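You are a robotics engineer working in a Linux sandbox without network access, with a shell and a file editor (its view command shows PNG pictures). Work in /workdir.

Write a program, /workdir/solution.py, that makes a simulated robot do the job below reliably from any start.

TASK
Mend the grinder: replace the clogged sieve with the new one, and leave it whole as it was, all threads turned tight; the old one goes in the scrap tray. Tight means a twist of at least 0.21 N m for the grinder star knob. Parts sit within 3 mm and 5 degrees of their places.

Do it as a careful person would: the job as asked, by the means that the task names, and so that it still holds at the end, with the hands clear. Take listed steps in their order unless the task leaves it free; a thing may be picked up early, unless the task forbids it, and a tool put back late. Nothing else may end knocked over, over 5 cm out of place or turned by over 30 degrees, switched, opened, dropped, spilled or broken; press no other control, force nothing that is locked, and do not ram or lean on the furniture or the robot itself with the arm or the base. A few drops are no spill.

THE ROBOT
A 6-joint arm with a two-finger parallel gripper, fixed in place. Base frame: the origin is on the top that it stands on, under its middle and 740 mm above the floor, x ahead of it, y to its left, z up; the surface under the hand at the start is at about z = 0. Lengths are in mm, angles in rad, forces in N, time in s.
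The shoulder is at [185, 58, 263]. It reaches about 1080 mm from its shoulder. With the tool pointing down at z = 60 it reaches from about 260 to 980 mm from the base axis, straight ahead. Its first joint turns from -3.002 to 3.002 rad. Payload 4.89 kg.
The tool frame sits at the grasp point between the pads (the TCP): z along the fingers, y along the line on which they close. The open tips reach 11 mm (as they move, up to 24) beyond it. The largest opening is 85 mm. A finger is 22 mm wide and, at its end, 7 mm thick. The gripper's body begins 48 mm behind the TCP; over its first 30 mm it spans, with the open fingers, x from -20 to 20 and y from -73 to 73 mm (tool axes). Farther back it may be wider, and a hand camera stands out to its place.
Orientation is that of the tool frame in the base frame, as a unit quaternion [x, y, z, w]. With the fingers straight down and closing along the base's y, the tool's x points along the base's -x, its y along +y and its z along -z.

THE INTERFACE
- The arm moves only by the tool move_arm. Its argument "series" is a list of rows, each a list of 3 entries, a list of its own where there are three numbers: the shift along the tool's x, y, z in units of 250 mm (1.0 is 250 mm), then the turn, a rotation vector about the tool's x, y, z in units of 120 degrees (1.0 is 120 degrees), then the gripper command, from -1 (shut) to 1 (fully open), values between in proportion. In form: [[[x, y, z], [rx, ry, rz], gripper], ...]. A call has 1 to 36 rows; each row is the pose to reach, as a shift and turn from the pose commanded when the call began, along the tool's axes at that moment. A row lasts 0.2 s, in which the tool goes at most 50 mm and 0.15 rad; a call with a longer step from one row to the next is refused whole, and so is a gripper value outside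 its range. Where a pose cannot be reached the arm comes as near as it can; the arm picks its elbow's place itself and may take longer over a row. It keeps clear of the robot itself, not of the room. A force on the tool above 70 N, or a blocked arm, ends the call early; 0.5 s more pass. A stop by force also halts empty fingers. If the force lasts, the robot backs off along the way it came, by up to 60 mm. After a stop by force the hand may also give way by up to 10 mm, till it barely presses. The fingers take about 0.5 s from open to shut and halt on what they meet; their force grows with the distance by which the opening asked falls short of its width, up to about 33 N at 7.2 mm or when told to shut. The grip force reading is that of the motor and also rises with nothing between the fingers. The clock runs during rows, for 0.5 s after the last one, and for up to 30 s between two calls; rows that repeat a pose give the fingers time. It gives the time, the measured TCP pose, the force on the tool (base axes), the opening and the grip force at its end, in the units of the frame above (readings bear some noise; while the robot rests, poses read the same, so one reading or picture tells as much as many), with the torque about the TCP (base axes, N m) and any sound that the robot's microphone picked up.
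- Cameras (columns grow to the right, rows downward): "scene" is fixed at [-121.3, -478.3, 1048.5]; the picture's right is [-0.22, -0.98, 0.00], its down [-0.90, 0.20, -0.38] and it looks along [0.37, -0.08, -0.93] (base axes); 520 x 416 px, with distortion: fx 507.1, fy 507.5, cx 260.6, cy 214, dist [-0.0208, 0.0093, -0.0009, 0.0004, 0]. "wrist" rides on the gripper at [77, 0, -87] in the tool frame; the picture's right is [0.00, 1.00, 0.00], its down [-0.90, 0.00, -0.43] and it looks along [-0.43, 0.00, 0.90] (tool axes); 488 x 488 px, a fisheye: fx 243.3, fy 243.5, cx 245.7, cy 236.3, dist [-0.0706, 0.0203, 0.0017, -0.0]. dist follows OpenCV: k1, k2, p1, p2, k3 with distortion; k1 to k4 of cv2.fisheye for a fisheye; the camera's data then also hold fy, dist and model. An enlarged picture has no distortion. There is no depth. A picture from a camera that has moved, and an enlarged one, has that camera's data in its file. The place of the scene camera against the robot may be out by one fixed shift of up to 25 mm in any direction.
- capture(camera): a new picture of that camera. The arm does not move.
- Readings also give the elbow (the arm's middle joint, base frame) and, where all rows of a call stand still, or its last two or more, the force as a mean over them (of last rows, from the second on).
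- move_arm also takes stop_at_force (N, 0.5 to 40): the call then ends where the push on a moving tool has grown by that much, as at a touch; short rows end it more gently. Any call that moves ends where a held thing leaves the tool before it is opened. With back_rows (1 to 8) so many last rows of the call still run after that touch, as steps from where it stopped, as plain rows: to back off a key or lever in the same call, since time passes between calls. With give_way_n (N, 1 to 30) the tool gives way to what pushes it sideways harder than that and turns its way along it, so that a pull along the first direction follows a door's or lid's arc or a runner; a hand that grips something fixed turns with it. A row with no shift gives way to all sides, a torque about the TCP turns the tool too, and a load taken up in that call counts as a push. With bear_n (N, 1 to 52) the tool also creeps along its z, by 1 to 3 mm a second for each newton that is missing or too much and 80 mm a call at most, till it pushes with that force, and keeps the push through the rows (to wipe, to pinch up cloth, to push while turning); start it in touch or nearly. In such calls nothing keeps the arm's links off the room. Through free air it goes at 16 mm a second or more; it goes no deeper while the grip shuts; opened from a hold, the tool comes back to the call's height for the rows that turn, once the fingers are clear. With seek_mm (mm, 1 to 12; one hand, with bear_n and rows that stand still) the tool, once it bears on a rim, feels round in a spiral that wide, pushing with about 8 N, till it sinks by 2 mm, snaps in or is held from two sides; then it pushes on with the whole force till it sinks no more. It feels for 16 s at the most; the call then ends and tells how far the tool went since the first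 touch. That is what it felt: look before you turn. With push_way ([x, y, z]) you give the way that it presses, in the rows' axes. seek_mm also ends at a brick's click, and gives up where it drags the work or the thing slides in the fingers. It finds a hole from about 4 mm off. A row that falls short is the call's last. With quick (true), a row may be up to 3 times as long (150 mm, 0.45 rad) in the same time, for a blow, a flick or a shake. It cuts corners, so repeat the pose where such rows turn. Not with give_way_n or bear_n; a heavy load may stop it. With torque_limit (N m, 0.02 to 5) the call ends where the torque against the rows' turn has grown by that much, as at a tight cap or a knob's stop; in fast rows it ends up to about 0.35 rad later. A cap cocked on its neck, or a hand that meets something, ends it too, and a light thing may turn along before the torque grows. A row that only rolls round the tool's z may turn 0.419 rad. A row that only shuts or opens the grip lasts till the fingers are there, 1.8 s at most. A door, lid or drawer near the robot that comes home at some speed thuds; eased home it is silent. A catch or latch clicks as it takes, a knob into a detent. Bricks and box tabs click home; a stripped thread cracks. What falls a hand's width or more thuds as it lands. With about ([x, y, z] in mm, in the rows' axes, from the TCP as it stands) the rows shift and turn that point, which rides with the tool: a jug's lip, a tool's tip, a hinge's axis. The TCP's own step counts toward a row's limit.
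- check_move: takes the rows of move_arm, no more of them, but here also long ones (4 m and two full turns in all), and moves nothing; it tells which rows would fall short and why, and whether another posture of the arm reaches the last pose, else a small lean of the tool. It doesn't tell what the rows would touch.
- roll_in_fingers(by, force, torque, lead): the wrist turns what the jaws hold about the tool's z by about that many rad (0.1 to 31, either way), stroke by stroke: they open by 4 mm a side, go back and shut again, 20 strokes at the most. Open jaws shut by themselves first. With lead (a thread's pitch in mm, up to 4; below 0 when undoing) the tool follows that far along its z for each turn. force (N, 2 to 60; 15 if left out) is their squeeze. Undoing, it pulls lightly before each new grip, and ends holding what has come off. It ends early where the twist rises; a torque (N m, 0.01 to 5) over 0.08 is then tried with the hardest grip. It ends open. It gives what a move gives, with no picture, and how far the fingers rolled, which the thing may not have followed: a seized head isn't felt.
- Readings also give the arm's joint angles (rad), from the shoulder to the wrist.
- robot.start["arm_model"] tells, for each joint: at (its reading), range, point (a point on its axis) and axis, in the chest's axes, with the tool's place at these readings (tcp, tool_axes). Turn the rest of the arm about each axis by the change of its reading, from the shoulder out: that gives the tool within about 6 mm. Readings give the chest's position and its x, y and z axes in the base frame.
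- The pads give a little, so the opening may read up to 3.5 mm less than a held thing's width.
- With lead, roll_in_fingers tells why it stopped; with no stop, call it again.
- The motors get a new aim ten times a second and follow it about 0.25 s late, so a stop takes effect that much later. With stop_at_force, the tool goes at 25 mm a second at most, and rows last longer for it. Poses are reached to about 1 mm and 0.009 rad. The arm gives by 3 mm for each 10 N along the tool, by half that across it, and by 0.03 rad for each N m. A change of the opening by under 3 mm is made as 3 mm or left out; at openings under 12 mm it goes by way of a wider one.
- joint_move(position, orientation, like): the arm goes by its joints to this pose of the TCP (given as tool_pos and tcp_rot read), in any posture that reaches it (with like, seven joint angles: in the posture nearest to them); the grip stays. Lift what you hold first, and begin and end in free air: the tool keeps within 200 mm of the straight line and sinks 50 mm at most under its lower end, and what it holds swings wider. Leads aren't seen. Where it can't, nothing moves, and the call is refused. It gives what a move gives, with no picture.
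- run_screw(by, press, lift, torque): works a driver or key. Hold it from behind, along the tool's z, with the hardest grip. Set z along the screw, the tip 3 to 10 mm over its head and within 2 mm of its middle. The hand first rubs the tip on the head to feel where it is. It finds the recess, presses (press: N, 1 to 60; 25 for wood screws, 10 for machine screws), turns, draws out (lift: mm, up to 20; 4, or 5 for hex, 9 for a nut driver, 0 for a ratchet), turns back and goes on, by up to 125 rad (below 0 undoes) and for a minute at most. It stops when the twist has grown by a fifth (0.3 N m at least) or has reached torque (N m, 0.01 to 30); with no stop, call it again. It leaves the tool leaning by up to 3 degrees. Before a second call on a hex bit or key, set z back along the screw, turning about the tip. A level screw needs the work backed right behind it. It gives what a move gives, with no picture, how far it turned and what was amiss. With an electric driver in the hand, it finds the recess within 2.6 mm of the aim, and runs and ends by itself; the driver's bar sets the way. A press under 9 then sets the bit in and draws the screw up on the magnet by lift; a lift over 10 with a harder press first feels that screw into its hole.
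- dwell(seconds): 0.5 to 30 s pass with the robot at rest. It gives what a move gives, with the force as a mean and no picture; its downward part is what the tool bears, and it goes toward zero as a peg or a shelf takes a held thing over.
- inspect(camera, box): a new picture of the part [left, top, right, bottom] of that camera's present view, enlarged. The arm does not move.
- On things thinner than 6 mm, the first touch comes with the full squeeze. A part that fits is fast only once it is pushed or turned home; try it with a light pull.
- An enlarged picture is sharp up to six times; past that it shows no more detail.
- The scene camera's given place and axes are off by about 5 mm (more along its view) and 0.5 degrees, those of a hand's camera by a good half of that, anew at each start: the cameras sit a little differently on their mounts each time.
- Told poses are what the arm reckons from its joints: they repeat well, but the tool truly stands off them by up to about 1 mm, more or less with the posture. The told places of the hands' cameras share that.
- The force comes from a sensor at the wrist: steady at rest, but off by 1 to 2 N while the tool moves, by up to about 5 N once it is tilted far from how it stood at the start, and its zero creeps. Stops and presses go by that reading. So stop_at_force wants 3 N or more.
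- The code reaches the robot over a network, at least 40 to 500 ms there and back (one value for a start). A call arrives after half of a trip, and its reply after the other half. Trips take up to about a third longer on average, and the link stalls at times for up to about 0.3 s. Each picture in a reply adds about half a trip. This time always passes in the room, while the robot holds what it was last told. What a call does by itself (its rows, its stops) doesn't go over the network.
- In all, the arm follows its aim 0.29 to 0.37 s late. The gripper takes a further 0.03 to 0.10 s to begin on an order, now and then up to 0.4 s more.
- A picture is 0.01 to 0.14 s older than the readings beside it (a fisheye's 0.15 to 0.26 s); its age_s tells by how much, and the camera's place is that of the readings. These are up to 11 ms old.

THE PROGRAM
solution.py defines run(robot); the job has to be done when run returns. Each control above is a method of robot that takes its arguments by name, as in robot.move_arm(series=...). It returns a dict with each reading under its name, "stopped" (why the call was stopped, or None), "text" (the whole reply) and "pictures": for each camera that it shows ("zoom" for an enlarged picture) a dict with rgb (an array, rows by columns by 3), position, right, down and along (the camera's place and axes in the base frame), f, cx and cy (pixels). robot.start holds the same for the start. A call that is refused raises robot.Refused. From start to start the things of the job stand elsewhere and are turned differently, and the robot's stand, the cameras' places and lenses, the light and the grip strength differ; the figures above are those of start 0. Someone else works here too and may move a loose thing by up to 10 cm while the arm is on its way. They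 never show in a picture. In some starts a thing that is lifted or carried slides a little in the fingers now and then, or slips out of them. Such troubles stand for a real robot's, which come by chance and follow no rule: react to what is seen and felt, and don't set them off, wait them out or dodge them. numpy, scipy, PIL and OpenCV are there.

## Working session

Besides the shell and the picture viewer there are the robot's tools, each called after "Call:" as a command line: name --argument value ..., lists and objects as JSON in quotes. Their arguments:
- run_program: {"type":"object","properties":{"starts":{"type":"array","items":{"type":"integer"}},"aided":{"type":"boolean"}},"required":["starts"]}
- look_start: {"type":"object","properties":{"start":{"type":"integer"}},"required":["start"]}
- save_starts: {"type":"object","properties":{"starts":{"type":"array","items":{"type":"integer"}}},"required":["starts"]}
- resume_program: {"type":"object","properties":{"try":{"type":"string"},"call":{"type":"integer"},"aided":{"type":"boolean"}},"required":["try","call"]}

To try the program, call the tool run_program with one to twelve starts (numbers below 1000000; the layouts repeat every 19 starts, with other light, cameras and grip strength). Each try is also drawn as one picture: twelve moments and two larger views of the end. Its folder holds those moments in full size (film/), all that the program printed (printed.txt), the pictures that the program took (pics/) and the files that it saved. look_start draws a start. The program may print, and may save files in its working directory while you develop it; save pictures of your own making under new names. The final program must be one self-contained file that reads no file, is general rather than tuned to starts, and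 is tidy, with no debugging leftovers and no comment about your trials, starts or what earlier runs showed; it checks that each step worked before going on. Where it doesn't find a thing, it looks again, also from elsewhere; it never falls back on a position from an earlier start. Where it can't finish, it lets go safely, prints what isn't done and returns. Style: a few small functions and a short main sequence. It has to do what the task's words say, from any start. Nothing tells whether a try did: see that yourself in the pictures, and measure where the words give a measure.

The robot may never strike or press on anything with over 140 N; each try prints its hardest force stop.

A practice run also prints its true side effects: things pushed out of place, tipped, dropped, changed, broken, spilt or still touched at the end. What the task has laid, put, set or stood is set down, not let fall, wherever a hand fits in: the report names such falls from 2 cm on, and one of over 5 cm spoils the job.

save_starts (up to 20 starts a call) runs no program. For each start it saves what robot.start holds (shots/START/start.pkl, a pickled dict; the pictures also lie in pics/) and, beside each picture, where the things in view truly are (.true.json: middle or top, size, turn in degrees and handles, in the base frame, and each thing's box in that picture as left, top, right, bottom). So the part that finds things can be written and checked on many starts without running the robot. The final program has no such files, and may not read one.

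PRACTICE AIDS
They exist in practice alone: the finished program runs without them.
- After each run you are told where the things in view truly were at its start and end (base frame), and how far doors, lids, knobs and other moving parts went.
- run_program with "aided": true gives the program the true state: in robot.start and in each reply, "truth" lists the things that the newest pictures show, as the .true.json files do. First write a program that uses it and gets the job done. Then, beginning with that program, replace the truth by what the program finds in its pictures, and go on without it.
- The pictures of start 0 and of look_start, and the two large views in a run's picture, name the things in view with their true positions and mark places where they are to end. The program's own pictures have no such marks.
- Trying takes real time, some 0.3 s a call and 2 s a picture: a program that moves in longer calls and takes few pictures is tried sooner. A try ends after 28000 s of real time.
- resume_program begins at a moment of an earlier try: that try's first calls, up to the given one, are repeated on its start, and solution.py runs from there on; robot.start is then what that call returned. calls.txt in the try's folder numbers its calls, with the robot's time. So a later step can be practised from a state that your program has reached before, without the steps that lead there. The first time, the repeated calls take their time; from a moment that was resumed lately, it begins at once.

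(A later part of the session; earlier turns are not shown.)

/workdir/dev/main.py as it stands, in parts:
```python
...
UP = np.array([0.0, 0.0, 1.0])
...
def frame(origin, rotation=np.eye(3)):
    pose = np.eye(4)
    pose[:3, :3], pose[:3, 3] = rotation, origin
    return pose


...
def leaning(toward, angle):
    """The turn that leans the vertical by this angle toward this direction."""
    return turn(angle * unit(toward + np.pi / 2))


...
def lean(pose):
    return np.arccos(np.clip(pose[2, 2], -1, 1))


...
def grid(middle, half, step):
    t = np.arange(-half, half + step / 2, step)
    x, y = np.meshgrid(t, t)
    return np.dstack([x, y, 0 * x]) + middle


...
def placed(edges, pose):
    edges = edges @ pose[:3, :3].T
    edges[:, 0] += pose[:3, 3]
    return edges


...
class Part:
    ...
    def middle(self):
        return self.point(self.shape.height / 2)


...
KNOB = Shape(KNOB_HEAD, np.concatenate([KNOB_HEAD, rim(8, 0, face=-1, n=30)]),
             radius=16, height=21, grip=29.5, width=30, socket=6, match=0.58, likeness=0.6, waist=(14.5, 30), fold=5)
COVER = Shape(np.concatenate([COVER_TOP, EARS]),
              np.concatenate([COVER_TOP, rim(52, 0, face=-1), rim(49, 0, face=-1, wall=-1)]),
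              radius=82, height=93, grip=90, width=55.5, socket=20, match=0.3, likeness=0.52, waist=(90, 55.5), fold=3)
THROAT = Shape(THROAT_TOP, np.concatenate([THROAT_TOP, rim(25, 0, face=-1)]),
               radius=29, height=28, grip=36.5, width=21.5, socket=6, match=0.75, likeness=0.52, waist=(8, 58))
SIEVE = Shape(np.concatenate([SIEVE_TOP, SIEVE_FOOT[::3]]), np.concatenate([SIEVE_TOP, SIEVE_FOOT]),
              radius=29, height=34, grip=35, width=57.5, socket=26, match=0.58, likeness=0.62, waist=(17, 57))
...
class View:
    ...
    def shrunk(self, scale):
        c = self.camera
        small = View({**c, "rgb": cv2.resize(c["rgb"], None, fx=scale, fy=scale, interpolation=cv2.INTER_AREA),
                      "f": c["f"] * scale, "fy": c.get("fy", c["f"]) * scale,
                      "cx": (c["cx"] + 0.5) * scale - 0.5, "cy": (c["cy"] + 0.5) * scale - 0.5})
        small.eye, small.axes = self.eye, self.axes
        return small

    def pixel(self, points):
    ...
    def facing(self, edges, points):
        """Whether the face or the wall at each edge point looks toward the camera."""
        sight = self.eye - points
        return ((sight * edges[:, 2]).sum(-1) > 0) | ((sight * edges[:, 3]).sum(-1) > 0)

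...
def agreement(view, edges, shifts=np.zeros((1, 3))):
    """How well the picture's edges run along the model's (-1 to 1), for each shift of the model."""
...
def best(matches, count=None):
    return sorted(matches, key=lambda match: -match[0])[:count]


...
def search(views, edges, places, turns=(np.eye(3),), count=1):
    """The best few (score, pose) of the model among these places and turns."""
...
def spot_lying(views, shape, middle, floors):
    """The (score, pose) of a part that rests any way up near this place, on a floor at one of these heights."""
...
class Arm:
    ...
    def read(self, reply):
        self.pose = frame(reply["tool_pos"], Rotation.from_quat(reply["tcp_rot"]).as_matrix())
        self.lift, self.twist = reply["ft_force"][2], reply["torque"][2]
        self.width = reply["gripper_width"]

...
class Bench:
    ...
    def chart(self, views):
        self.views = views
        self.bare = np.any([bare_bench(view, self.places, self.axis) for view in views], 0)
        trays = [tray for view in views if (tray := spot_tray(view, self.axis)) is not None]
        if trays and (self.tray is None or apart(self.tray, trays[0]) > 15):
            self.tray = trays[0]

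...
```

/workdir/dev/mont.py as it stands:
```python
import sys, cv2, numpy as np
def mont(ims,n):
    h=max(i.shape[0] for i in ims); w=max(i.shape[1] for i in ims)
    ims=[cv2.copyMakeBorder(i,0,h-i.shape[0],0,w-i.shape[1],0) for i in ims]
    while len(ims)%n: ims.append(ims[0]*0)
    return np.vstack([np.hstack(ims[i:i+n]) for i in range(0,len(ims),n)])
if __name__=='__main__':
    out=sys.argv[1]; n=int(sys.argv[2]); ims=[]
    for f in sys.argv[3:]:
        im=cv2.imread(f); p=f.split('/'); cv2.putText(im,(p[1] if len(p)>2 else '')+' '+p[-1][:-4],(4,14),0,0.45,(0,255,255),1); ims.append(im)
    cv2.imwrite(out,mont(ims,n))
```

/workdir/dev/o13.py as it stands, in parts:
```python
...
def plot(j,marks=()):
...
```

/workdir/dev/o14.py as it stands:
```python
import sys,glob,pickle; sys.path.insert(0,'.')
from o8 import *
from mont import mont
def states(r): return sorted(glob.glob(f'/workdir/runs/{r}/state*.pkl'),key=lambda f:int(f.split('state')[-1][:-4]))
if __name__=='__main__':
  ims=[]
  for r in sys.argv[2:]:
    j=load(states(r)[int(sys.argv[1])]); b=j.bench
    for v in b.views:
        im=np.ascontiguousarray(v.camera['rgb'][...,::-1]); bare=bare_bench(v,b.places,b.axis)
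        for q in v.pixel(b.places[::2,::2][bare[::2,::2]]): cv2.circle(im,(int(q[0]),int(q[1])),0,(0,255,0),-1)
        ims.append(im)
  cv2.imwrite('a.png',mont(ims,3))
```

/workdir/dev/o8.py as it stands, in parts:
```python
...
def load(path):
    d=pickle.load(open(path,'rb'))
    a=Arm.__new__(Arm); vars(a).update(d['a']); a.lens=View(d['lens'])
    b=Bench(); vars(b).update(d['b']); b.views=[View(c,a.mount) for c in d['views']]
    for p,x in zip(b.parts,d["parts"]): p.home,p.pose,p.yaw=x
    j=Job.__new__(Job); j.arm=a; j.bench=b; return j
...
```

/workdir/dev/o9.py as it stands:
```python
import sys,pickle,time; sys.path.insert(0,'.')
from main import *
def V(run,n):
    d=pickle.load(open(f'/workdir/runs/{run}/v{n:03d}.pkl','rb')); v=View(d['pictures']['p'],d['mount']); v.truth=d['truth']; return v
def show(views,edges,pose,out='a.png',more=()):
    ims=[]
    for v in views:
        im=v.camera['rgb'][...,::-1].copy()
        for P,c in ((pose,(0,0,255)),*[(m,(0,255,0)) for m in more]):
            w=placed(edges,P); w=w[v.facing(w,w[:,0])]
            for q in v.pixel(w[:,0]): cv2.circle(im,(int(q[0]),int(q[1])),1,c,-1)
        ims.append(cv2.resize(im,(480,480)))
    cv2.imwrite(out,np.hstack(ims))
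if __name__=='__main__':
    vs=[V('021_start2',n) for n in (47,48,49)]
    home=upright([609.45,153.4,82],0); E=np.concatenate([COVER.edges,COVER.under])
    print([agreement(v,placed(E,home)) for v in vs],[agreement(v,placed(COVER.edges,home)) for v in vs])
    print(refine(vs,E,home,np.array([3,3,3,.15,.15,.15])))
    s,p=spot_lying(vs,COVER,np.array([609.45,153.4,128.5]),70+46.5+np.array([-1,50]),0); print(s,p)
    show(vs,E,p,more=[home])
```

```bash
cd /workdir/runs && grep -n "free_place  ->" 026_start16/log.txt; awk '/> fit  cover/{f=1} f' 026_start16/log.txt | grep -v "check \|hover refused\|settle\|STATE\|dwel\|move {" | sed 's/truth \[\(([^)]*)\).*/\1/' | cut -c1-230 | head -75
```

```text
58:  247.7  = free_place  -> <152.7 -419.3 0.0 y-90.1 l0.0>
114:  446.8  = free_place  -> <342.7 -659.3 0.0 y-90.1 l0.0>
170:  659.7  = free_place  -> <152.7 -699.3 0.0 y-90.1 l0.0>
219:  723.8  = free_place  -> <-7.3 -619.3 0.0 y-89.8 l0.0>
264:  787.1  = free_place  -> <52.7 -519.3 0.0 y-90.1 l0.0>
 1033.6 > fit  cover@<-9.4 -617.6 -0.1 y-90.6 l0.0>
 1033.6  > survey 
 1036.1   #515 move  p[202.1, -559.3, 235.0] F[-0.7, 0.3, -0.6] T0.01 w85.3  
 1041.4   view 68 (' throat', [203.0, -560.0, 124.0], -90.0, 0)
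 1047.5   view 69 (' throat', [203.0, -560.0, 124.0], -90.0, 0)
 1053.7   view 70 (' throat', [203.0, -560.0, 124.0], -90.0, 0)
 1053.7  > locate  cover@<-9.4 -617.6 -0.1 y-90.6 l0.0>
 1053.7   > examine  cover@<-9.4 -617.6 -0.1 y-90.6 l0.0>
 1053.7   = examine  -> False
 1053.7   > hunt  cover@<-9.4 -617.6 -0.1 y-90.6 l0.0>
 1053.7    > survey 
 1059.2     view 71 (' throat', [203.0, -560.0, 124.0], -90.0, 0)
 1065.4     view 72 (' throat', [203.0, -560.0, 124.0], -90.0, 0)
 1071.4     view 73 (' throat', [203.0, -560.0, 124.0], -90.0, 0)
 1071.4    = search [v73 v72 v71] -> [[0.50 <-64.3 -598.3 0.0 y-90.6 l0.0>] [0.28 <196.7 -775.3 0.0 y-50.6 l0.0>] [0.27 <340.7 -373.3 0.0 y-150.6 l0.0>]] (30s)
 1071.4    > examine  cover@<-9.4 -617.6 -0.1 y-90.6 l0.0> <-64.3 -598.3 0.0 y-90.6 l0.0>
 1071.4    = examine  -> False
 1071.4    > examine  cover@<-9.4 -617.6 -0.1 y-90.6 l0.0> <196.7 -775.3 0.0 y-50.6 l0.0>
 1107.2     view 74 ('d sieve', [197.0, -821.0, 21.0], -91.0, 0)
 1107.2     = search [v74] -> [[0.35 <192.7 -786.5 0.0 y-60.6 l0.0>]] (1s)
 1107.2     = refine [v74] -> [0.36 <192.3 -786.9 -0.2 y-60.8 l0.0>] (0s)
 1107.2    = examine  -> True
 1107.2    > examine  cover@<192.3 -786.9 -0.2 y-60.8 l0.0>
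 1111.1     view 75 ('d sieve', [197.0, -821.0, 21.0], -91.0, 0)
 1111.1     = search [v75] -> [[0.38 <180.3 -793.3 -0.2 y-70.8 l0.0>]] (1s)
 1111.1     = refine [v75] -> [0.38 <179.8 -793.8 0.9 y-69.6 l0.0>] (0s)
 1111.1    = examine  -> True
 1111.1  > stand_up  cover@<179.8 -793.8 0.9 y-69.6 l0.0>
 1111.1  > pick  cover@<179.8 -793.8 0.9 y-69.6 l0.0>
 1111.1   > grasp  cover@<179.8 -793.8 0.9 y-69.6 l0.0> 90.94
 1113.0    #554 move  p[192.7, -786.6, 150.0] F[-0.3, 0.9, -0.5] T-0.01 w67.2  
 1122.5   > grip  cover@<179.8 -793.8 0.9 y-69.6 l0.0>
 1124.1    #562 move  p[180.1, -793.9, 91.1] F[-0.5, 0.6, -0.3] T-0.01 w0.0  
 1124.1  ! pick Mishap: the cover is not in the fingers
 1124.1 ! fit Mishap: the cover is not in the fingers
 1124.1 > recover 
 1124.1  > let_go 
 1125.4   #563 move  p[180.1, -793.9, 91.1] F[-0.6, 0.5, -0.4] T-0.01 w8.0  
 1129.8  #565 move  p[180.0, -793.7, 141.0] F[-0.2, 0.4, -0.7] T-0.01 w85.3  
 1129.8 > fit  cover@<179.8 -793.8 2.0 y-69.6 l0.0>
 1129.8  > survey 
 1137.6   view 76 (' throat', [203.0, -560.0, 124.0], -90.0, 0)
 1143.6   view 77 (' throat', [203.0, -560.0, 124.0], -90.0, 0)
 1149.8   view 78 (' throat', [203.0, -560.0, 124.0], -90.0, 0)
 1149.8  > locate  cover@<179.8 -793.8 2.0 y-69.6 l0.0>
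 1149.8   > hunt  cover@<179.8 -793.8 2.0 y-69.6 l0.0>
 1149.8    > survey 
 1155.2     view 79 (' throat', [203.0, -560.0, 124.0], -90.0, 0)
 1161.6     view 80 (' throat', [203.0, -560.0, 124.0], -90.0, 0)
 1167.7     view 81 (' throat', [203.0, -560.0, 124.0], -90.0, 0)
 1167.7    = spot_changes [v73 v72 v71] -> [[178.723, -784.336, 50.5] [229.723, -628.336, 139.5] [-202.277, -568.336, 46.5] [-43.277, -520.336, 46.5] [-247.277, -727.336, 46.5]] (0s)
 1167.7    > scrutinize  cover@<179.8 -793.8 2.0 y-69.6 l0.0> [178.723, -784.336, 50.5]
 1177.3     view 82 ('d sieve', [197.0, -821.0, 21.0], -91.0, 0)
 1183.6     view 83 ('d sieve', [197.0, -821.0, 21.0], -91.0, 0)
 1189.9     view 84 ('d sieve', [197.0, -821.0, 21.0], -91.0, 0)
 1189.9     = spot_lying [v82 v83 v84] -> [0.51 <192.7 -822.2 84.1 y-94.6 l4.8>] (9s)
 1189.9    = scrutinize  -> [0 -]
 1189.9    > scrutinize  cover@<179.8 -793.8 2.0 y-69.6 l0.0> [229.723, -628.336, 139.5]
 1207.8     view 85 (' throat', [203.0, -560.0, 124.0], -90.0, 0)
 1214.0     view 86 (' throat', [203.0, -560.0, 124.0], -90.0, 0)
 1220.1     view 87 (' throat', [203.0, -560.0, 124.0], -90.0, 0)
 1220.1     = spot_lying [v85 v86 v87] -> [0.45 <212.9 -630.5 144.3 y3.6 l73.9>] (15s)
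 1220.1    = scrutinize  -> [0.45 <212.9 -630.5 144.3 y3.6 l73.9>]
 1220.1    > scrutinize  cover@<179.8 -793.8 2.0 y-69.6 l0.0> [-43.277, -520.336, 46.5]
 1245.3     view 88 ('r cover', [-47.0, -598.0, 46.0], -90.0, 0)
 1251.7     view 89 ('r cover', [-47.0, -598.0, 46.0], -90.0, 0)
 1258.0     view 90 ('r cover', [-47.0, -598.0, 46.0], -90.0, 0)
 1258.0     = spot_lying [v88 v89 v90] -> [0.49 <-58.0 -584.3 3.3 y-17.7 l8.9>] (10s)
 1258.0    = scrutinize  -> [0.49 <-58.0 -584.3 3.3 y-17.7 l8.9>]
 1258.0    > scrutinize  cover@<179.8 -793.8 2.0 y-69.6 l0.0> [-247.277, -727.336, 46.5]
 1258.0    = scrutinize  -> [0 -]
 1258.0    > scrutinize  cover@<179.8 -793.8 2.0 y-69.6 l0.0> [-202.277, -568.336, 46.5]
 1258.0    = scrutinize  -> [0 -]
 1258.0    > scrutinize  cover@<179.8 -793.8 2.0 y-69.6 l0.0> [179.814, -793.812, 48.5]
 1278.0     view 91 ('d sieve', [197.0, -821.0, 21.0], -91.0, 0)
```

```bash
cd /workdir/runs && awk '/> fit  cover/{f=1} f' 026_start16/log.txt | head -24 | grep "check \|hover refused" | cut -c1-260; grep -B12 -A12 "= free_place  -> <-7.3" 026_start16/log.txt | grep "check" | cut -c1-250; cd ../dev; python3 - <<'E'
from o13 import *
from o14 import states
from o9 import V
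from mont import mont
j=load(states('026_start16')[-1]); ims=[plot(j)]
j.bench.chart([V('026_start16',n) for n in (68,69,70)]); ims.append(plot(j))
ims+= [cv2.resize(V('026_start16',n).camera['rgb'][...,::-1],(501,501)) for n in (74,75,88,89)]
cv2.imwrite('a.png',mont(ims,3))
E
```

```text
 1053.7    #528 check 5 rows: would fall short: row 4 (row 4: the arm would meet the robot's body; short by 4.0 mm and 0.052 rad; another posture of the arm reaches the last pose)
 1053.7    hover refused <-9.4 -617.6 149.9 y120.0 l0.0>
 1071.4     #543 check 4 rows: would fall short: row 3, 4 (row 3: the arm would meet the robot's body; short by 64.0 mm and 0.349 rad; no clear posture reaches the last pose from here; it doe
 1071.4     hover refused <-64.3 -598.3 150.0 y120.0 l0.0>
  723.8   #291 check 9 rows: would fall short: row 6, 7 (row 6: the arm would meet the robot's body; short by 37.0 mm and 0.0 rad; another posture of the arm reaches the last pose)
  723.8   #292 check 9 rows: would fall short: row 5, 6, 7, 8 (row 5: the arm would meet the robot's body; short by 19.0 mm and 0.0 rad; another posture of the arm reaches the last pose)
  723.8   #293 check 9 rows: would fall short: row 5, 6, 7, 8, 9 (row 5: the arm would meet the robot's body; short by 29.0 mm and 0.0 rad; no clear posture reaches the last pose from here;
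  723.8   #294 check 9 rows: would fall short: row 3, 4, 5, 6, 7, 8, 9 (row 3: the arm would meet the robot's body; short by 9.0 mm and 0.105 rad; another posture of the arm reaches the las
```

View /workdir/dev/a.png

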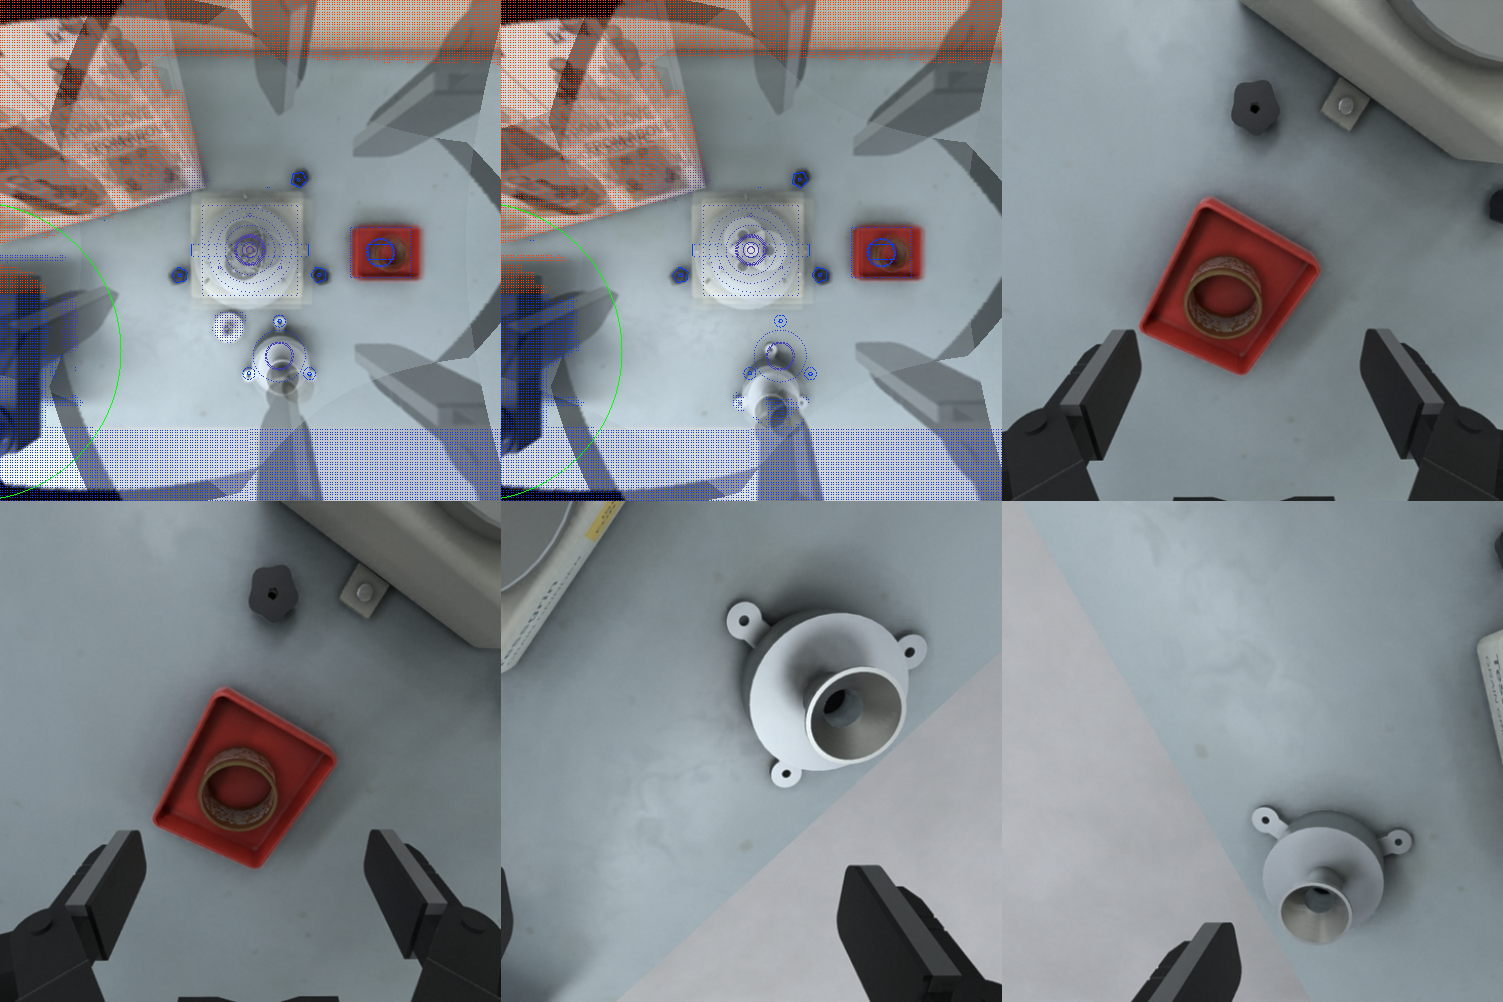

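```bash
cd /workdir/runs && for s in 0 2 3 11; do echo == $s; awk '/DROP/{n=NR} {a[NR]=$0} END{for(i=n;i<NR;i++)print a[i]}' 026_start$s/log.txt | grep "DROP\|spot_lying\|spot_changes\|= toppled_grip\|= righting\|> tip\|> hunt\|Mishap" | sed 's/star knob/k/; s/  */ /g' | cut -c1-170 | head -${N:-26}; done
```

```text
== 0
 1853.8 #915 DROP cover at [0, -108, 135] -> [([-8, -242, 46], 180)]
 1853.8 ! carry Mishap: test drop
 1853.8 ! insert Mishap: test drop
 1853.8 ! fit Mishap: test drop
 1881.6 > hunt cover@<146.1 -610.9 2.0 y-90.1 l0.0>
 1903.0 = spot_changes [v121 v122 v123] -> [[55.911, -613.62, 46.5] [-106.089, -586.62, 46.5] [217.911, -640.62, 156.5] [-79.089, -424.62, 46.5] [160.911, -484.62, 46.5]]
 1928.6 = spot_lying [v131 v132 v133] -> [0.33 <260.3 -621.4 180.0 y-30.7 l12.2>] (16s)
 1969.9 = spot_lying [v134 v135 v136] -> [0.46 <30.7 -610.5 89.5 y176.7 l10.2>] (9s)
 2004.3 = spot_lying [v137 v138 v139] -> [0.26 <239.9 -534.6 45.1 y21.4 l103.6>] (8s)
 2039.2 = spot_lying [v140 v141 v142] -> [0.26 <-103.7 -608.3 63.7 y-22.0 l79.8>] (9s)
 2074.8 = spot_lying [v143 v144 v145] -> [0.13 <-83.0 -437.8 45.1 y170.0 l111.8>] (8s)
 2107.8 = spot_lying [v146 v147 v148] -> [0.34 <163.8 -614.0 46.4 y-23.1 l80.6>] (7s)
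 2162.5 = spot_lying [v149 v150 v151] -> [0.49 <254.6 -863.9 61.1 y-18.8 l2.2>] (9s)
 2196.8 = spot_lying [v152 v153 v154] -> [0.48 <25.4 -607.4 6.1 y-16.5 l6.7>] (9s)
 2230.9 = spot_lying [v155 v156 v157] -> [0.49 <30.5 -611.0 85.4 y59.2 l8.7>] (9s)
 2504.6 = spot_lying [v170 v171 v172] -> [0.46 <29.4 -613.6 5.5 y-10.7 l8.8>] (10s)
 2594.1 = spot_lying [v176 v177 v178] -> [0.44 <26.8 -607.4 88.6 y148.8 l5.5>] (9s)
== 2
 2121.5 #1036 DROP k 1 at [-60, -125, 84] -> [([-24, -125, 11], 180)]
 2121.5 ! carry Mishap: test drop
 2121.5 ! insert Mishap: test drop
 2121.5 ! fit Mishap: test drop
 2121.5 ! fasten Mishap: test drop
 2148.8 > hunt k 1@<549.6 28.1 2.0 y58.5 l0.0>
 2168.8 = spot_changes [v152 v153 v154] -> [[549.501, 15.485, 10.5] [585.501, 30.485, 10.5] [573.501, 66.485, 120.5] [606.501, 66.485, 103.5] [546.501, 48.485, 10.5]] (0s
 2195.4 = spot_lying [v162 v163 v164] -> [0.11 <568.2 26.9 27.5 y-48.5 l102.8>] (7s)
 2228.0 = spot_lying [v165 v166 v167] -> [0.22 <537.6 42.3 22.6 y-0.0 l89.5>] (6s)
 2261.0 = spot_lying [v168 v169 v170] -> [0.81 <584.2 27.9 21.3 y-123.5 l0.6>] (7s)
 2261.0 > tip k 1@<584.2 27.9 21.3 y-123.5 l0.6>
 2261.0 = toppled_grip -> [<584.1 28.0 25.1 y-84.5 l0.0> 30]
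 2261.0 = righting_place -> [[619.501, -26.515, 0.0] -2.93]
 2297.2 > hunt k 1@<621.5 -26.0 2.0 y133.5 l0.0>
 2320.4 = spot_changes [v161 v160 v159] -> [[585.501, 36.485, 10.5] [612.501, -23.515, 10.5] [597.501, 66.485, 92.5] [597.501, 6.485, 10.5] [564.501, 66.485, 120.5]] (0s)
 2341.7 = spot_lying [v174 v175 v176] -> [0.85 <612.7 -27.5 21.4 y-62.3 l0.1>] (7s)
 2341.7 > tip k 1@<612.7 -27.5 21.4 y-62.3 l0.1>
 2341.7 = toppled_grip -> [<604.8 -27.4 27.4 y179.3 l150.2> 30]
 2341.7 = righting_place -> [[639.501, -36.515, 0.0] -2.94]
 2387.8 > hunt k 1@<636.1 -36.7 2.0 y-78.4 l0.0>
 2410.6 = spot_changes [v171 v172 v173] -> [[636.501, -29.515, 10.5] [606.501, -17.515, 10.5] [609.501, -50.515, 10.5] [639.501, -62.515, 10.5] [654.501, -2.515, 10.5]] (
 2431.7 = spot_lying [v180 v181 v182] -> [0.29 <630.9 -39.6 5.3 y4.9 l28.6>] (7s)
 2465.5 = spot_lying [v183 v184 v185] -> [0.24 <639.8 -65.3 17.0 y6.6 l96.5>] (7s)
 2499.2 = spot_lying [v186 v187 v188] -> [0.57 <616.6 -35.2 14.7 y-94.7 l90.1>] (7s)
 2532.0 = spot_lying [v189 v190 v191] -> [0.58 <616.6 -35.0 15.1 y-5.8 l89.8>] (7s)
 2565.0 = spot_lying [v192 v193 v194] -> [0.26 <635.7 -13.7 24.8 y4.5 l104.6>] (7s)
== 3
 3298.5 #1711 DROP k 2 at [0, 140, 18] -> [([-4, 116, 15], 90)]
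 3298.5 ! carry Mishap: test drop
 3298.5 ! insert Mishap: test drop
 3298.5 ! fit Mishap: test drop
 3298.5 ! fasten Mishap: test drop
 3324.6 > hunt k 2@<343.4 -509.1 2.0 y-57.5 l0.0>
 3343.8 = spot_changes [v237 v238 v239] -> [[365.115, -512.194, 10.5] [320.115, -509.194, 10.5] [155.115, -788.194, 10.5] [248.115, -797.194, 10.5] [248.115, -764.194, 10
 3364.6 = spot_lying [v247 v248 v249] -> [0.17 <353.4 -488.1 11.6 y-42.5 l73.7>] (7s)
 3396.8 = spot_lying [v250 v251 v252] -> [0.51 <313.3 -521.9 14.9 y-16.7 l89.7>] (7s)
 3429.5 = spot_lying [v253 v254 v255] -> [0.33 <240.1 -771.3 19.2 y63.7 l77.6>] (7s)
 3462.5 = spot_lying [v256 v257 v258] -> [0.36 <244.6 -800.0 22.2 y-89.6 l108.6>] (7s)
 3495.5 = spot_lying [v259 v260 v261] -> [0.43 <169.3 -788.5 15.6 y-76.4 l88.0>] (7s)
 3527.6 = spot_lying [v262 v263 v264] -> [0.21 <322.9 -515.1 4.5 y35.9 l30.3>] (8s)
 3572.9 = spot_lying [v265 v266 v267] -> [0.45 <430.0 -418.0 18.7 y14.4 l83.2>] (7s)
 3612.7 = spot_lying [v268 v269 v270] -> [0.45 <414.4 -358.1 6.3 y-171.9 l104.2>] (8s)
 3645.4 = spot_lying [v271 v272 v273] -> [0.24 <317.1 -501.0 26.6 y11.2 l22.8>] (7s)
 3705.1 = spot_lying [v277 v278 v279] -> [0.27 <317.8 -492.2 7.7 y-82.5 l63.9>] (7s)
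 3737.1 = spot_lying [v280 v281 v282] -> [0.26 <315.3 -508.1 25.1 y-128.1 l21.2>] (7s)
 3770.2 = spot_lying [v283 v284 v285] -> [0.40 <250.1 -778.0 15.4 y-31.4 l75.8>] (7s)
 3834.5 = spot_lying [v289 v290 v291] -> [0.27 <314.7 -507.1 14.6 y-74.6 l87.3>] (6s)
 3866.7 = spot_lying [v292 v293 v294] -> [0.78 <150.5 -649.4 0.4 y12.7 l0.3>] (5s)
 3895.4 = spot_lying [v295 v296 v297] -> [0.28 <256.4 -534.9 88.5 y-64.3 l72.0>] (9s)
 3978.6 = spot_lying [v301 v302 v303] -> [0.30 <325.5 -479.9 17.7 y124.7 l103.4>] (6s)
 4008.1 = spot_lying [v304 v305 v306] -> [0.73 <168.2 -448.4 89.9 y21.7 l0.1>] (9s)
 4051.8 = spot_lying [v307 v308 v309] -> [0.47 <430.2 -418.1 19.1 y15.2 l82.8>] (5s)
 4107.9 = spot_lying [v313 v314 v315] -> [0.72 <168.2 -448.5 90.0 y21.7 l0.1>] (9s)
== 11
 3866.4 #1714 DROP k 3 at [61, -35, 141] -> [([197, -11, 11], 180)]
 3866.4 ! carry Mishap: test drop
 3866.4 ! insert Mishap: test drop
 3866.4 ! fit Mishap: test drop
 3866.4 ! fasten Mishap: test drop
 3897.1 > hunt k 3@<167.1 -620.7 87.5 y-66.3 l0.0>
 3920.5 = spot_changes [v242 v241 v240] -> [[193.024, -754.457, 10.5] [157.024, -688.457, 10.5] [163.024, -652.457, 80.5] [181.024, -784.457, 10.5] [205.024, -724.457, 10
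 3948.8 = spot_lying [v250 v251 v252] -> [0.46 <183.7 -644.0 82.9 y4.2 l98.0>] (11s)
 3989.8 = spot_lying [v253 v254 v255] -> [0.36 <161.0 -679.2 14.0 y-1.4 l71.7>] (7s)
 4027.1 = spot_lying [v256 v257 v258] -> [0.22 <222.3 -734.7 8.4 y102.6 l70.6>] (7s)
 4063.7 = spot_lying [v259 v260 v261] -> [0.83 <190.2 -755.8 21.5 y-134.6 l0.7>] (7s)
 4063.7 > tip k 3@<190.2 -755.8 21.5 y-134.6 l0.7>
 4063.7 = toppled_grip -> [<190.1 -755.9 25.4 y84.5 l0.0> 30]
 4063.7 = righting_place -> [[22.024, -749.457, 0.0] -0.06]
 4117.2 > hunt k 3@<20.5 -749.6 2.0 y118.7 l0.0>
 4142.1 = spot_changes [v249 v248 v247] -> [[193.024, -754.457, 10.5] [34.024, -745.457, 10.5] [163.024, -766.457, 10.5] [7.024, -763.457, 10.5] [190.024, -787.457, 10.5]
 4172.7 = spot_lying [v265 v266 v267] -> [0.85 <29.4 -747.9 21.8 y-4.4 l0.5>] (6s)
 4172.7 > tip k 3@<29.4 -747.9 21.8 y-4.4 l0.5>
 4172.7 = toppled_grip -> [<29.3 -748.0 25.7 y-143.9 l0.0> 30]
 4172.7 = righting_place -> [[2.024, -739.457, 0.0] -0.09]
 4223.9 > hunt k 3@<1.3 -739.8 2.0 y114.8 l0.0>
 4248.8 = spot_changes [v264 v263 v262] -> [[13.024, -733.457, 10.5] [40.024, -751.457, 10.5] [10.024, -766.457, 10.5] [-16.976, -745.457, 10.5] [43.024, -718.457, 10.5]]
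 4278.9 = spot_lying [v271 v272 v273] -> [0.84 <10.4 -737.2 21.4 y137.5 l0.4>] (6s)
 4278.9 > tip k 3@<10.4 -737.2 21.4 y137.5 l0.4>
 4278.9 = toppled_grip -> [<18.3 -737.7 27.3 y-3.2 l150.2> 30]
 4278.9 = righting_place -> [[12.024, -739.457, 0.0] -0.08]
```

```bash
cd /workdir/runs && python3 - <<'E'
import re,glob,collections,numpy as np
S=collections.defaultdict(list)
for f in glob.glob('02[3-6]_*/log.txt'):
    L=open(f).read().split('\n'); cur=None
    for i,l in enumerate(L):
        m=re.search(r'> examine  (\D+?)( \d)?@',l)
        if m: cur=m[1]; sc=None
        m=re.search(r'= refine \S+ -> \[(\S+) <(\S+) (\S+) (\S+)',l)
        if m and cur: sc=float(m[1]); z=float(m[4])
        m=re.search(r'= examine  -> (\w+)',l)
        if m:
            if sc is not None: S[cur,z>50,m[1]].append(sc)
            cur=None
for k in sorted(S): v=np.sort(S[k]); print(k,len(v),v[:8],np.median(v),v[-4:])
E
```

```text
('clogged sieve', False, 'False') 16 [-0.02  0.05  0.07  0.07  0.09  0.09  0.09  0.12] 0.13 [0.18 0.18 0.23 0.26]
('clogged sieve', False, 'True') 50 [0.67 0.7  0.85 0.88 0.89 0.89 0.89 0.9 ] 0.93 [0.95 0.95 0.95 0.96]
('clogged sieve', True, 'False') 6 [0.11 0.19 0.52 0.56 0.56 0.58] 0.54 [0.52 0.56 0.56 0.58]
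('clogged sieve', True, 'True') 43 [0.58 0.58 0.74 0.74 0.74 0.75 0.75 0.75] 0.79 [0.83 0.85 0.86 0.86]
('cover', False, 'False') 3 [0.04 0.17 0.21] 0.17 [0.04 0.17 0.21]
('cover', False, 'True') 78 [0.36 0.38 0.57 0.6  0.61 0.62 0.62 0.62] 0.695 [0.77 0.77 0.77 0.78]
('cover', True, 'True') 111 [0.35 0.4  0.4  0.41 0.41 0.41 0.41 0.41] 0.44 [0.58 0.59 0.6  0.61]
('feed throat', False, 'True') 84 [0.86 0.97 0.98 0.98 0.98 0.98 0.98 0.98] 0.98 [0.99 0.99 0.99 0.99]
('feed throat', True, 'True') 127 [0.93 0.93 0.93 0.93 0.94 0.94 0.95 0.95] 0.97 [0.98 0.98 0.98 0.99]
('new sieve', False, 'False') 3 [0.06 0.08 0.09] 0.08 [0.06 0.08 0.09]
('new sieve', False, 'True') 143 [0.7  0.73 0.74 0.74 0.75 0.75 0.75 0.75] 0.82 [0.95 0.95 0.96 0.97]
('new sieve', True, 'False') 2 [0.12 0.42] 0.27 [0.12 0.42]
('new sieve', True, 'True') 31 [0.67 0.68 0.68 0.68 0.68 0.69 0.7  0.7 ] 0.71 [0.73 0.73 0.75 0.77]
('star knob', False, 'False') 1 [0.08] 0.08 [0.08]
('star knob', False, 'True') 211 [0.71 0.73 0.77 0.78 0.79 0.8  0.8  0.81] 0.9 [0.97 0.97 0.97 0.98]
('star knob', True, 'True') 388 [0.71 0.72 0.73 0.73 0.74 0.74 0.74 0.75] 0.87 [0.97 0.97 0.97 0.98]
```

```bash
cd /workdir/dev && cat > o17.py <<'E'
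from o9 import *
from mont import mont
def draw(v,edges,poses,size=370):
    im=v.camera['rgb'][...,::-1].copy(); im=np.uint8(255*(im/255.)**0.6)
    for P,c in zip(poses,((0,0,255),(0,255,0))):
        w=placed(edges,P); w=w[v.facing(w,w[:,0])]
        for q in v.pixel(w[:,0]): cv2.circle(im,(int(q[0]),int(q[1])),1,c,-1)
    return cv2.resize(im,(size,size),interpolation=cv2.INTER_AREA)
if __name__=='__main__':
  ims=[]
  for run,n,shape,mid in (('026_start2',189,KNOB,[636,-33,10]),('026_start3',250,KNOB,[319,-505,10]),('026_start0',155,COVER,[12,-602,46])):
    vs=[V(run,n+i) for i in range(3)]
    s,p=spot_lying(vs,shape,np.array(mid,float),(2,)); print(run,s,p[:3]@[0,0,shape.height/2,1],p[:3,2],[(t['centre'],t['tilt']) for t in vs[0].truth if 'centre' in t and np.linalg.norm(np.array(t['centre'])-mid)<30])
    ims+=[draw(v,shape.body,[p],480) for v in vs]
  cv2.imwrite('a.png',mont(ims,3))
E
python3 o17.py
```

```text
026_start2 0.7462487207564849 [634.97770163 -32.6672192   15.29086273] [-0.99219647 -0.12460682 -0.00439279] [([636.0, -33.0, 15.0], 90)]
026_start3 0.4967212280652193 [ 316.32674548 -511.83393632   15.00708517] [0.28847124 0.95748142 0.00369724] [([319.0, -505.0, 15.0], 90)]
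026_start0 0.4753144119438624 [  29.07518429 -607.86386551   54.2463883 ] [0.06382333 0.10081418 0.99285602] [([12.0, -602.0, 46.0], 180)]
```

View /workdir/dev/a.png

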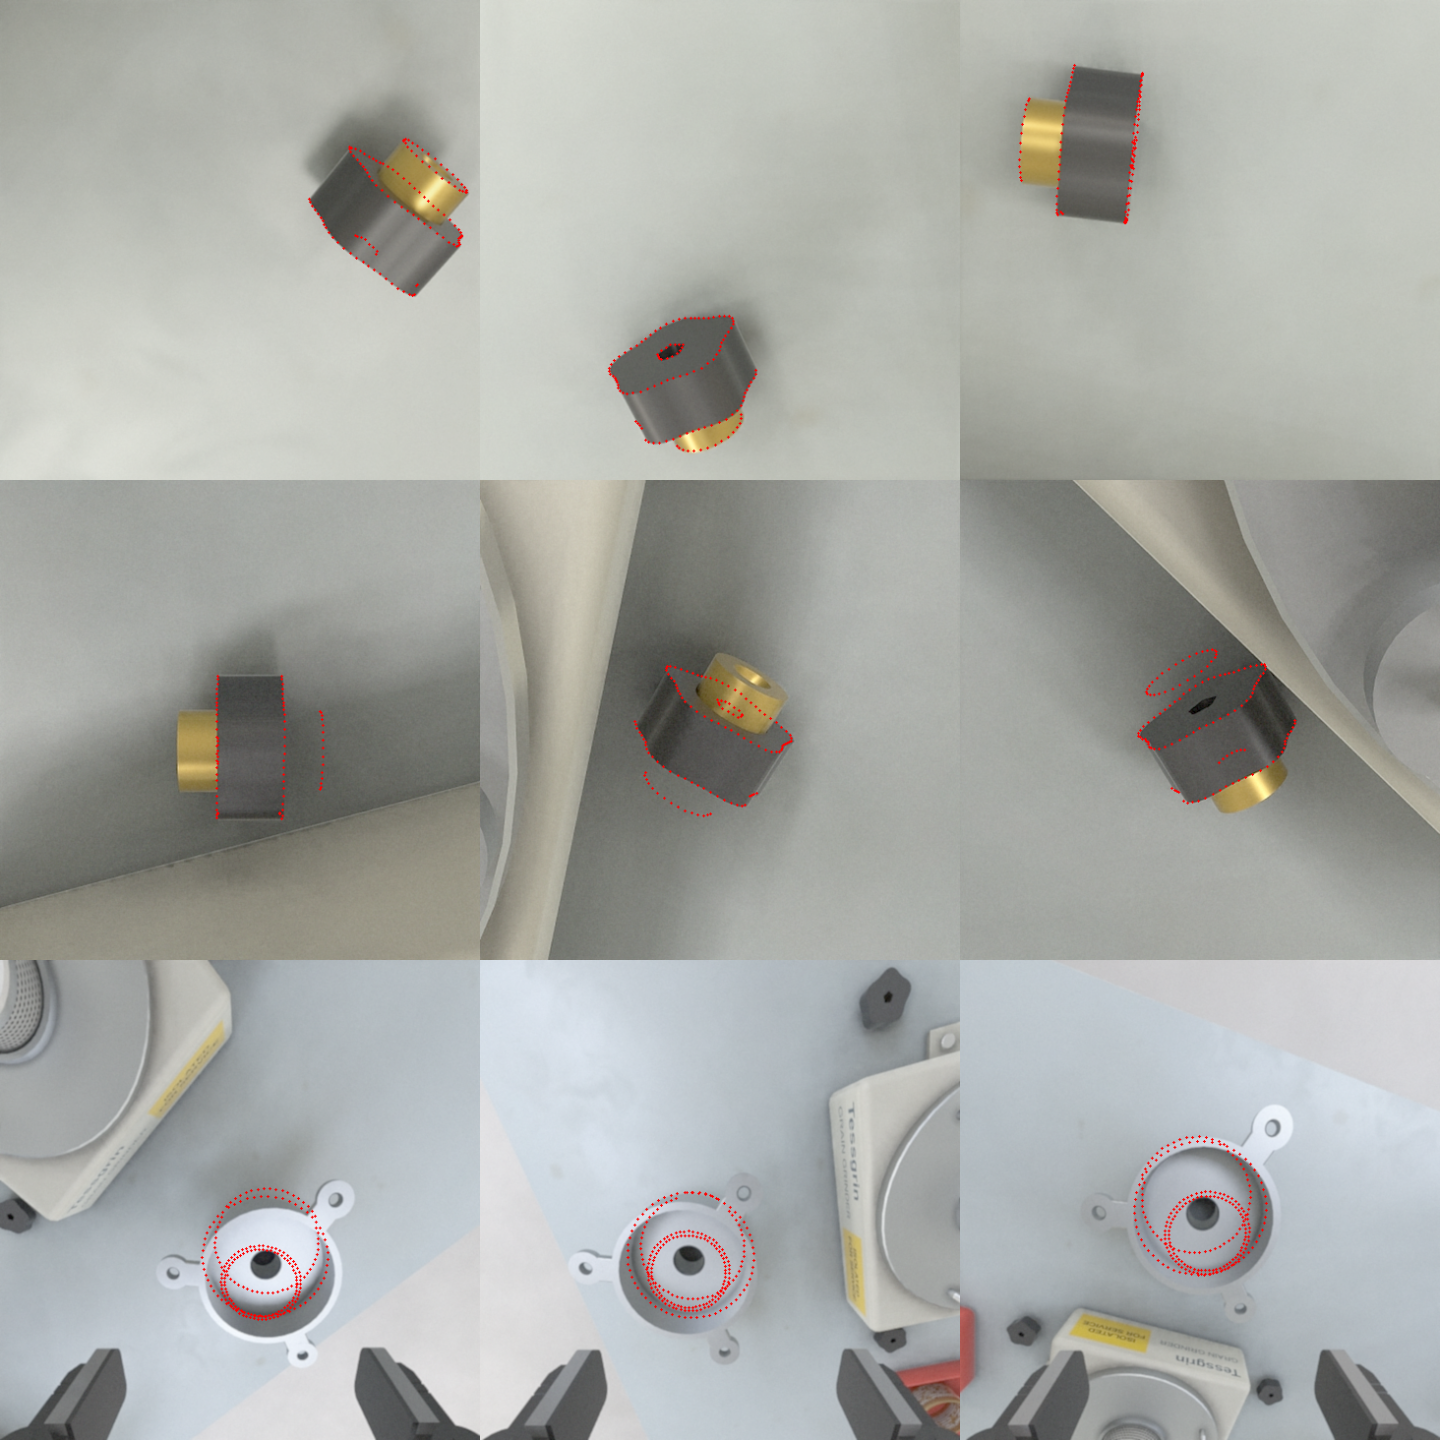

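```bash
cd /workdir/dev && cat > o18.py <<'E'
# collect scrutinize cases
import re,glob,pickle,sys,json
from o9 import *
SH={'knob':KNOB,'cover':COVER,'throat':THROAT,'sieve':SIEVE}
def cases():
    out=[]
    for f in sorted(glob.glob('/workdir/runs/02[1-9]_*/log.txt')+glob.glob('/workdir/runs/0[3-9]*/log.txt')):
        run=f.split('/')[-2]; T=open(f).read(); G=re.search(r'= calibrate .*-> \[\S+ <(\S+) (\S+) \S+ y(\S+)',T)
        if not G: continue
        G=[float(x) for x in G.groups()]
        for l in T.split('\n'):
            m=re.search(r'> scrutinize  (.*?)@.*\[(\S+), (\S+), (\S+)\]',l)
            if m: name=m[1]; mid=[float(x) for x in m.groups()[1:]]
            m=re.search(r'= spot_lying \[(.*?)\] -> \[(\S+)',l)
            if m:
                ns=[int(x[1:]) for x in m[1].split()]; k=[k for k in SH if k in name][0]
                tr=[t for n in ns for t in (pickle.load(open(f'/workdir/runs/{run}/v{n:03d}.pkl','rb'))['truth'] or [])]
                if not tr: continue
                tr=[t for t in tr if 'centre' in t and k in t['name']]; tr.sort(key=lambda t:np.hypot(*(np.array(t['centre'])-mid)[:2]))
                d=np.hypot(*(np.array(tr[0]['centre'])-mid)[:2]) if tr else 999
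                out.append(dict(run=run,ns=ns,k=k,mid=mid,G=G,d=d,true=(tr[0]['centre'],tr[0]['tilt']) if tr else None,old=float(m[2])))
    return out
if __name__=='__main__':
    C=cases(); pickle.dump(C,open('cases.pkl','wb'))
    import collections
    print(collections.Counter((c['k'],c['d']<SH[c['k']].radius*1.0+12) for c in C))
    for c in C:
        if c['d']<SH[c['k']].radius+12 and c['old']<0.65: print(c['run'],c['ns'][0],c['k'],int(c['d']),c['true'],c['old'])
E
python3 o18.py
```

```text
Counter({('knob', np.False_): 203, ('knob', np.True_): 155, ('sieve', np.False_): 133, ('cover', np.False_): 60, ('sieve', np.True_): 58, ('throat', np.True_): 43, ('throat', np.False_): 33, ('cover', np.True_): 24})
021_start13 47 knob 8 ([286.0, -638.0, 81.0], 0) 0.33
021_start17 26 knob 15 ([651.0, -218.0, 107.0], 0) 0.59
021_start2 47 cover 13 ([611.0, 167.0, 128.0], 0) 0.34
023_start1 103 cover 71 ([262.0, -548.0, -694.0], 0) 0.29
023_start15 104 throat 23 ([491.0, -43.0, 17.0], 137) 0.56
023_start2 60 cover 46 ([567.0, -90.0, 44.0], 116) 0.22
024_start17 95 sieve 40 ([456.0, -330.0, 29.0], 90) 0.32
024_start2 171 cover 23 ([590.0, -13.0, 46.0], 0) 0.61
024_start2 193 knob 4 ([385.0, 231.0, 13.0], 52) 0.62
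024_start7 42 cover 33 ([15.0, -505.0, 34.0], 116) 0.63
024_start7 48 cover 33 ([15.0, -505.0, 34.0], 116) 0.62
024_start7 54 cover 33 ([15.0, -505.0, 34.0], 116) 0.63
024_start7 60 cover 33 ([15.0, -505.0, 34.0], 116) 0.62
024_start7 66 cover 33 ([15.0, -505.0, 34.0], 116) 0.64
024_start8 92 knob 5 ([73.0, -828.0, 15.0], 90) 0.53
026_start0 54 throat 22 ([65.0, -808.0, 29.0], 90) 0.45
026_start0 57 throat 36 ([65.0, -808.0, 29.0], 90) 0.64
026_start0 96 sieve 38 ([382.0, -646.0, 17.0], 0) 0.37
026_start0 134 cover 45 ([12.0, -602.0, 46.0], 180) 0.46
026_start0 152 cover 37 ([12.0, -602.0, 46.0], 180) 0.48
026_start0 155 cover 40 ([12.0, -602.0, 46.0], 180) 0.49
026_start0 170 cover 30 ([12.0, -602.0, 46.0], 180) 0.46
026_start0 176 cover 15 ([12.0, -602.0, 46.0], 180) 0.44
026_start11 277 knob 6 ([16.0, -738.0, 15.0], 90) 0.33
026_start11 280 knob 27 ([16.0, -738.0, 15.0], 90) 0.57
026_start11 292 knob 1 ([16.0, -738.0, 15.0], 90) 0.33
026_start11 295 knob 9 ([16.0, -738.0, 15.0], 90) 0.32
026_start11 307 knob 1 ([16.0, -738.0, 15.0], 90) 0.3
026_start11 319 knob 14 ([273.0, -560.0, 100.0], 0) 0.63
026_start11 346 knob 17 ([16.0, -738.0, 15.0], 90) 0.34
026_start11 355 knob 5 ([16.0, -738.0, 15.0], 90) 0.32
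026_start11 367 knob 3 ([16.0, -738.0, 15.0], 90) 0.31
026_start11 370 knob 15 ([16.0, -738.0, 15.0], 90) 0.47
026_start11 379 knob 15 ([16.0, -738.0, 15.0], 90) 0.31
026_start11 382 knob 1 ([16.0, -738.0, 15.0], 90) 0.34
026_start14 70 sieve 3 ([709.0, -430.0, 33.0], 90) 0.36
026_start16 88 cover 77 ([-47.0, -598.0, 46.0], 0) 0.49
026_start2 180 knob 3 ([636.0, -33.0, 15.0], 90) 0.29
026_start2 195 knob 3 ([636.0, -33.0, 15.0], 90) 0.3
026_start2 198 knob 12 ([636.0, -33.0, 15.0], 90) 0.3
026_start2 210 knob 2 ([636.0, -33.0, 15.0], 90) 0.3
026_start2 222 knob 11 ([636.0, -33.0, 15.0], 90) 0.29
026_start2 225 knob 5 ([636.0, -33.0, 15.0], 90) 0.3
026_start2 264 knob 19 ([636.0, -33.0, 15.0], 90) 0.32
026_start2 270 knob 8 ([636.0, -33.0, 15.0], 90) 0.3
026_start2 282 knob 0 ([636.0, -33.0, 15.0], 90) 0.29
026_start3 48 throat 22 ([133.0, -515.0, 96.0], 0) 0.21
026_start3 250 knob 4 ([319.0, -505.0, 15.0], 90) 0.51
026_start3 262 knob 24 ([319.0, -505.0, 15.0], 90) 0.21
026_start3 271 knob 5 ([319.0, -505.0, 15.0], 90) 0.24
026_start3 277 knob 4 ([319.0, -505.0, 15.0], 90) 0.27
026_start3 280 knob 14 ([319.0, -505.0, 15.0], 90) 0.26
026_start3 289 knob 4 ([319.0, -505.0, 15.0], 90) 0.27
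026_start3 301 knob 11 ([319.0, -505.0, 15.0], 90) 0.3
026_start3 351 knob 14 ([319.0, -505.0, 15.0], 90) 0.24
026_start4 60 throat 5 ([435.0, -756.0, 17.0], 137) 0.54
026_start4 75 throat 10 ([435.0, -756.0, 17.0], 137) 0.55
026_start7 238 knob 25 ([24.0, -710.0, 15.0], 90) 0.3
026_start7 250 knob 3 ([24.0, -710.0, 15.0], 90) 0.31
026_start9 66 knob 2 ([714.0, -198.0, 11.0], 0) 0.62
```

```bash
cd /workdir/dev && cat > o19.py <<'E'
from o17 import *
run='026_start2'
vs=[V(run,189+i) for i in range(3)]
s,T=spot_lying(vs,KNOB,np.array([636,-33,10.]),(2,))
views=[V(run,180+i) for i in range(3)]; shape=KNOB; middle=np.array([636.5,-29.5,10.5]); floors=(2,)
print('true',[agreement(v,placed(shape.body,T)) for v in views])
step, centred = 1.2 + shape.radius / 14, frame(-UP * shape.height / 2)
edges = placed(shape.body, centred); Tc=T@np.linalg.inv(centred)
coarse = [view.shrunk(2 / step * np.linalg.norm(middle - view.eye) / view.camera["f"]) for view in views]
print(coarse[0].tone.shape,'coarse true',[agreement(v,placed(edges[::4],Tc)) for v in coarse])
places = np.array([grid([*middle[:2], z], 8 * step, step) for z in floors])
tilts = [leaning(2.4 * i, np.arccos(1 - i / 125)) for i in range(251)]
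guesses = [search(coarse, edges[::4], places - UP * (edges[:, 0] @ tilt[2]).min(), [tilt])[0] for tilt in tilts]
for i,(s,p) in enumerate(best(guesses)):
    a=np.degrees(np.arccos(p[:3,2]@T[:3,2]))
    if i<6 or a<18: print(i,round(s,2),np.round(p[:3,3]-Tc[:3,3],1),int(a),int(np.degrees(lean(p))))
cv2.imwrite('a.png',mont([draw(v,edges,[Tc,best(guesses)[0][1]]) for v in views]+[cv2.resize(v.camera['rgb'][...,::-1],(370,370),interpolation=0) for v in coarse],3))
E
python3 o19.py
```

```text
true [array([0.58189044]), array([0.78673796]), array([0.63606777])]
(86, 86, 3) coarse true [array([0.33268336]), array([0.63462585]), array([0.60837239])]
0 0.52 [-0.8  0.8  2. ] 111 158
1 0.5 [-0.8  0.8  0.7] 103 165
2 0.48 [-0.8  3.2  2.8] 108 152
3 0.48 [-0.8  3.2  2. ] 76 156
4 0.47 [-0.8  0.8  3.1] 88 151
5 0.47 [-0.8  0.8  3.6] 105 147
17 0.45 [-0.8  0.8  1.6] 10 84
83 0.37 [-0.8  0.8  0.7] 3 90
104 0.35 [-3.2  5.5  1.1] 15 75
123 0.33 [1.5 0.8 2.8] 11 100
148 0.31 [-0.8  0.8  0.8] 14 81
193 0.26 [-0.8  0.8  2.6] 17 94
245 0.18 [3.9 0.8 2.1] 17 96
```

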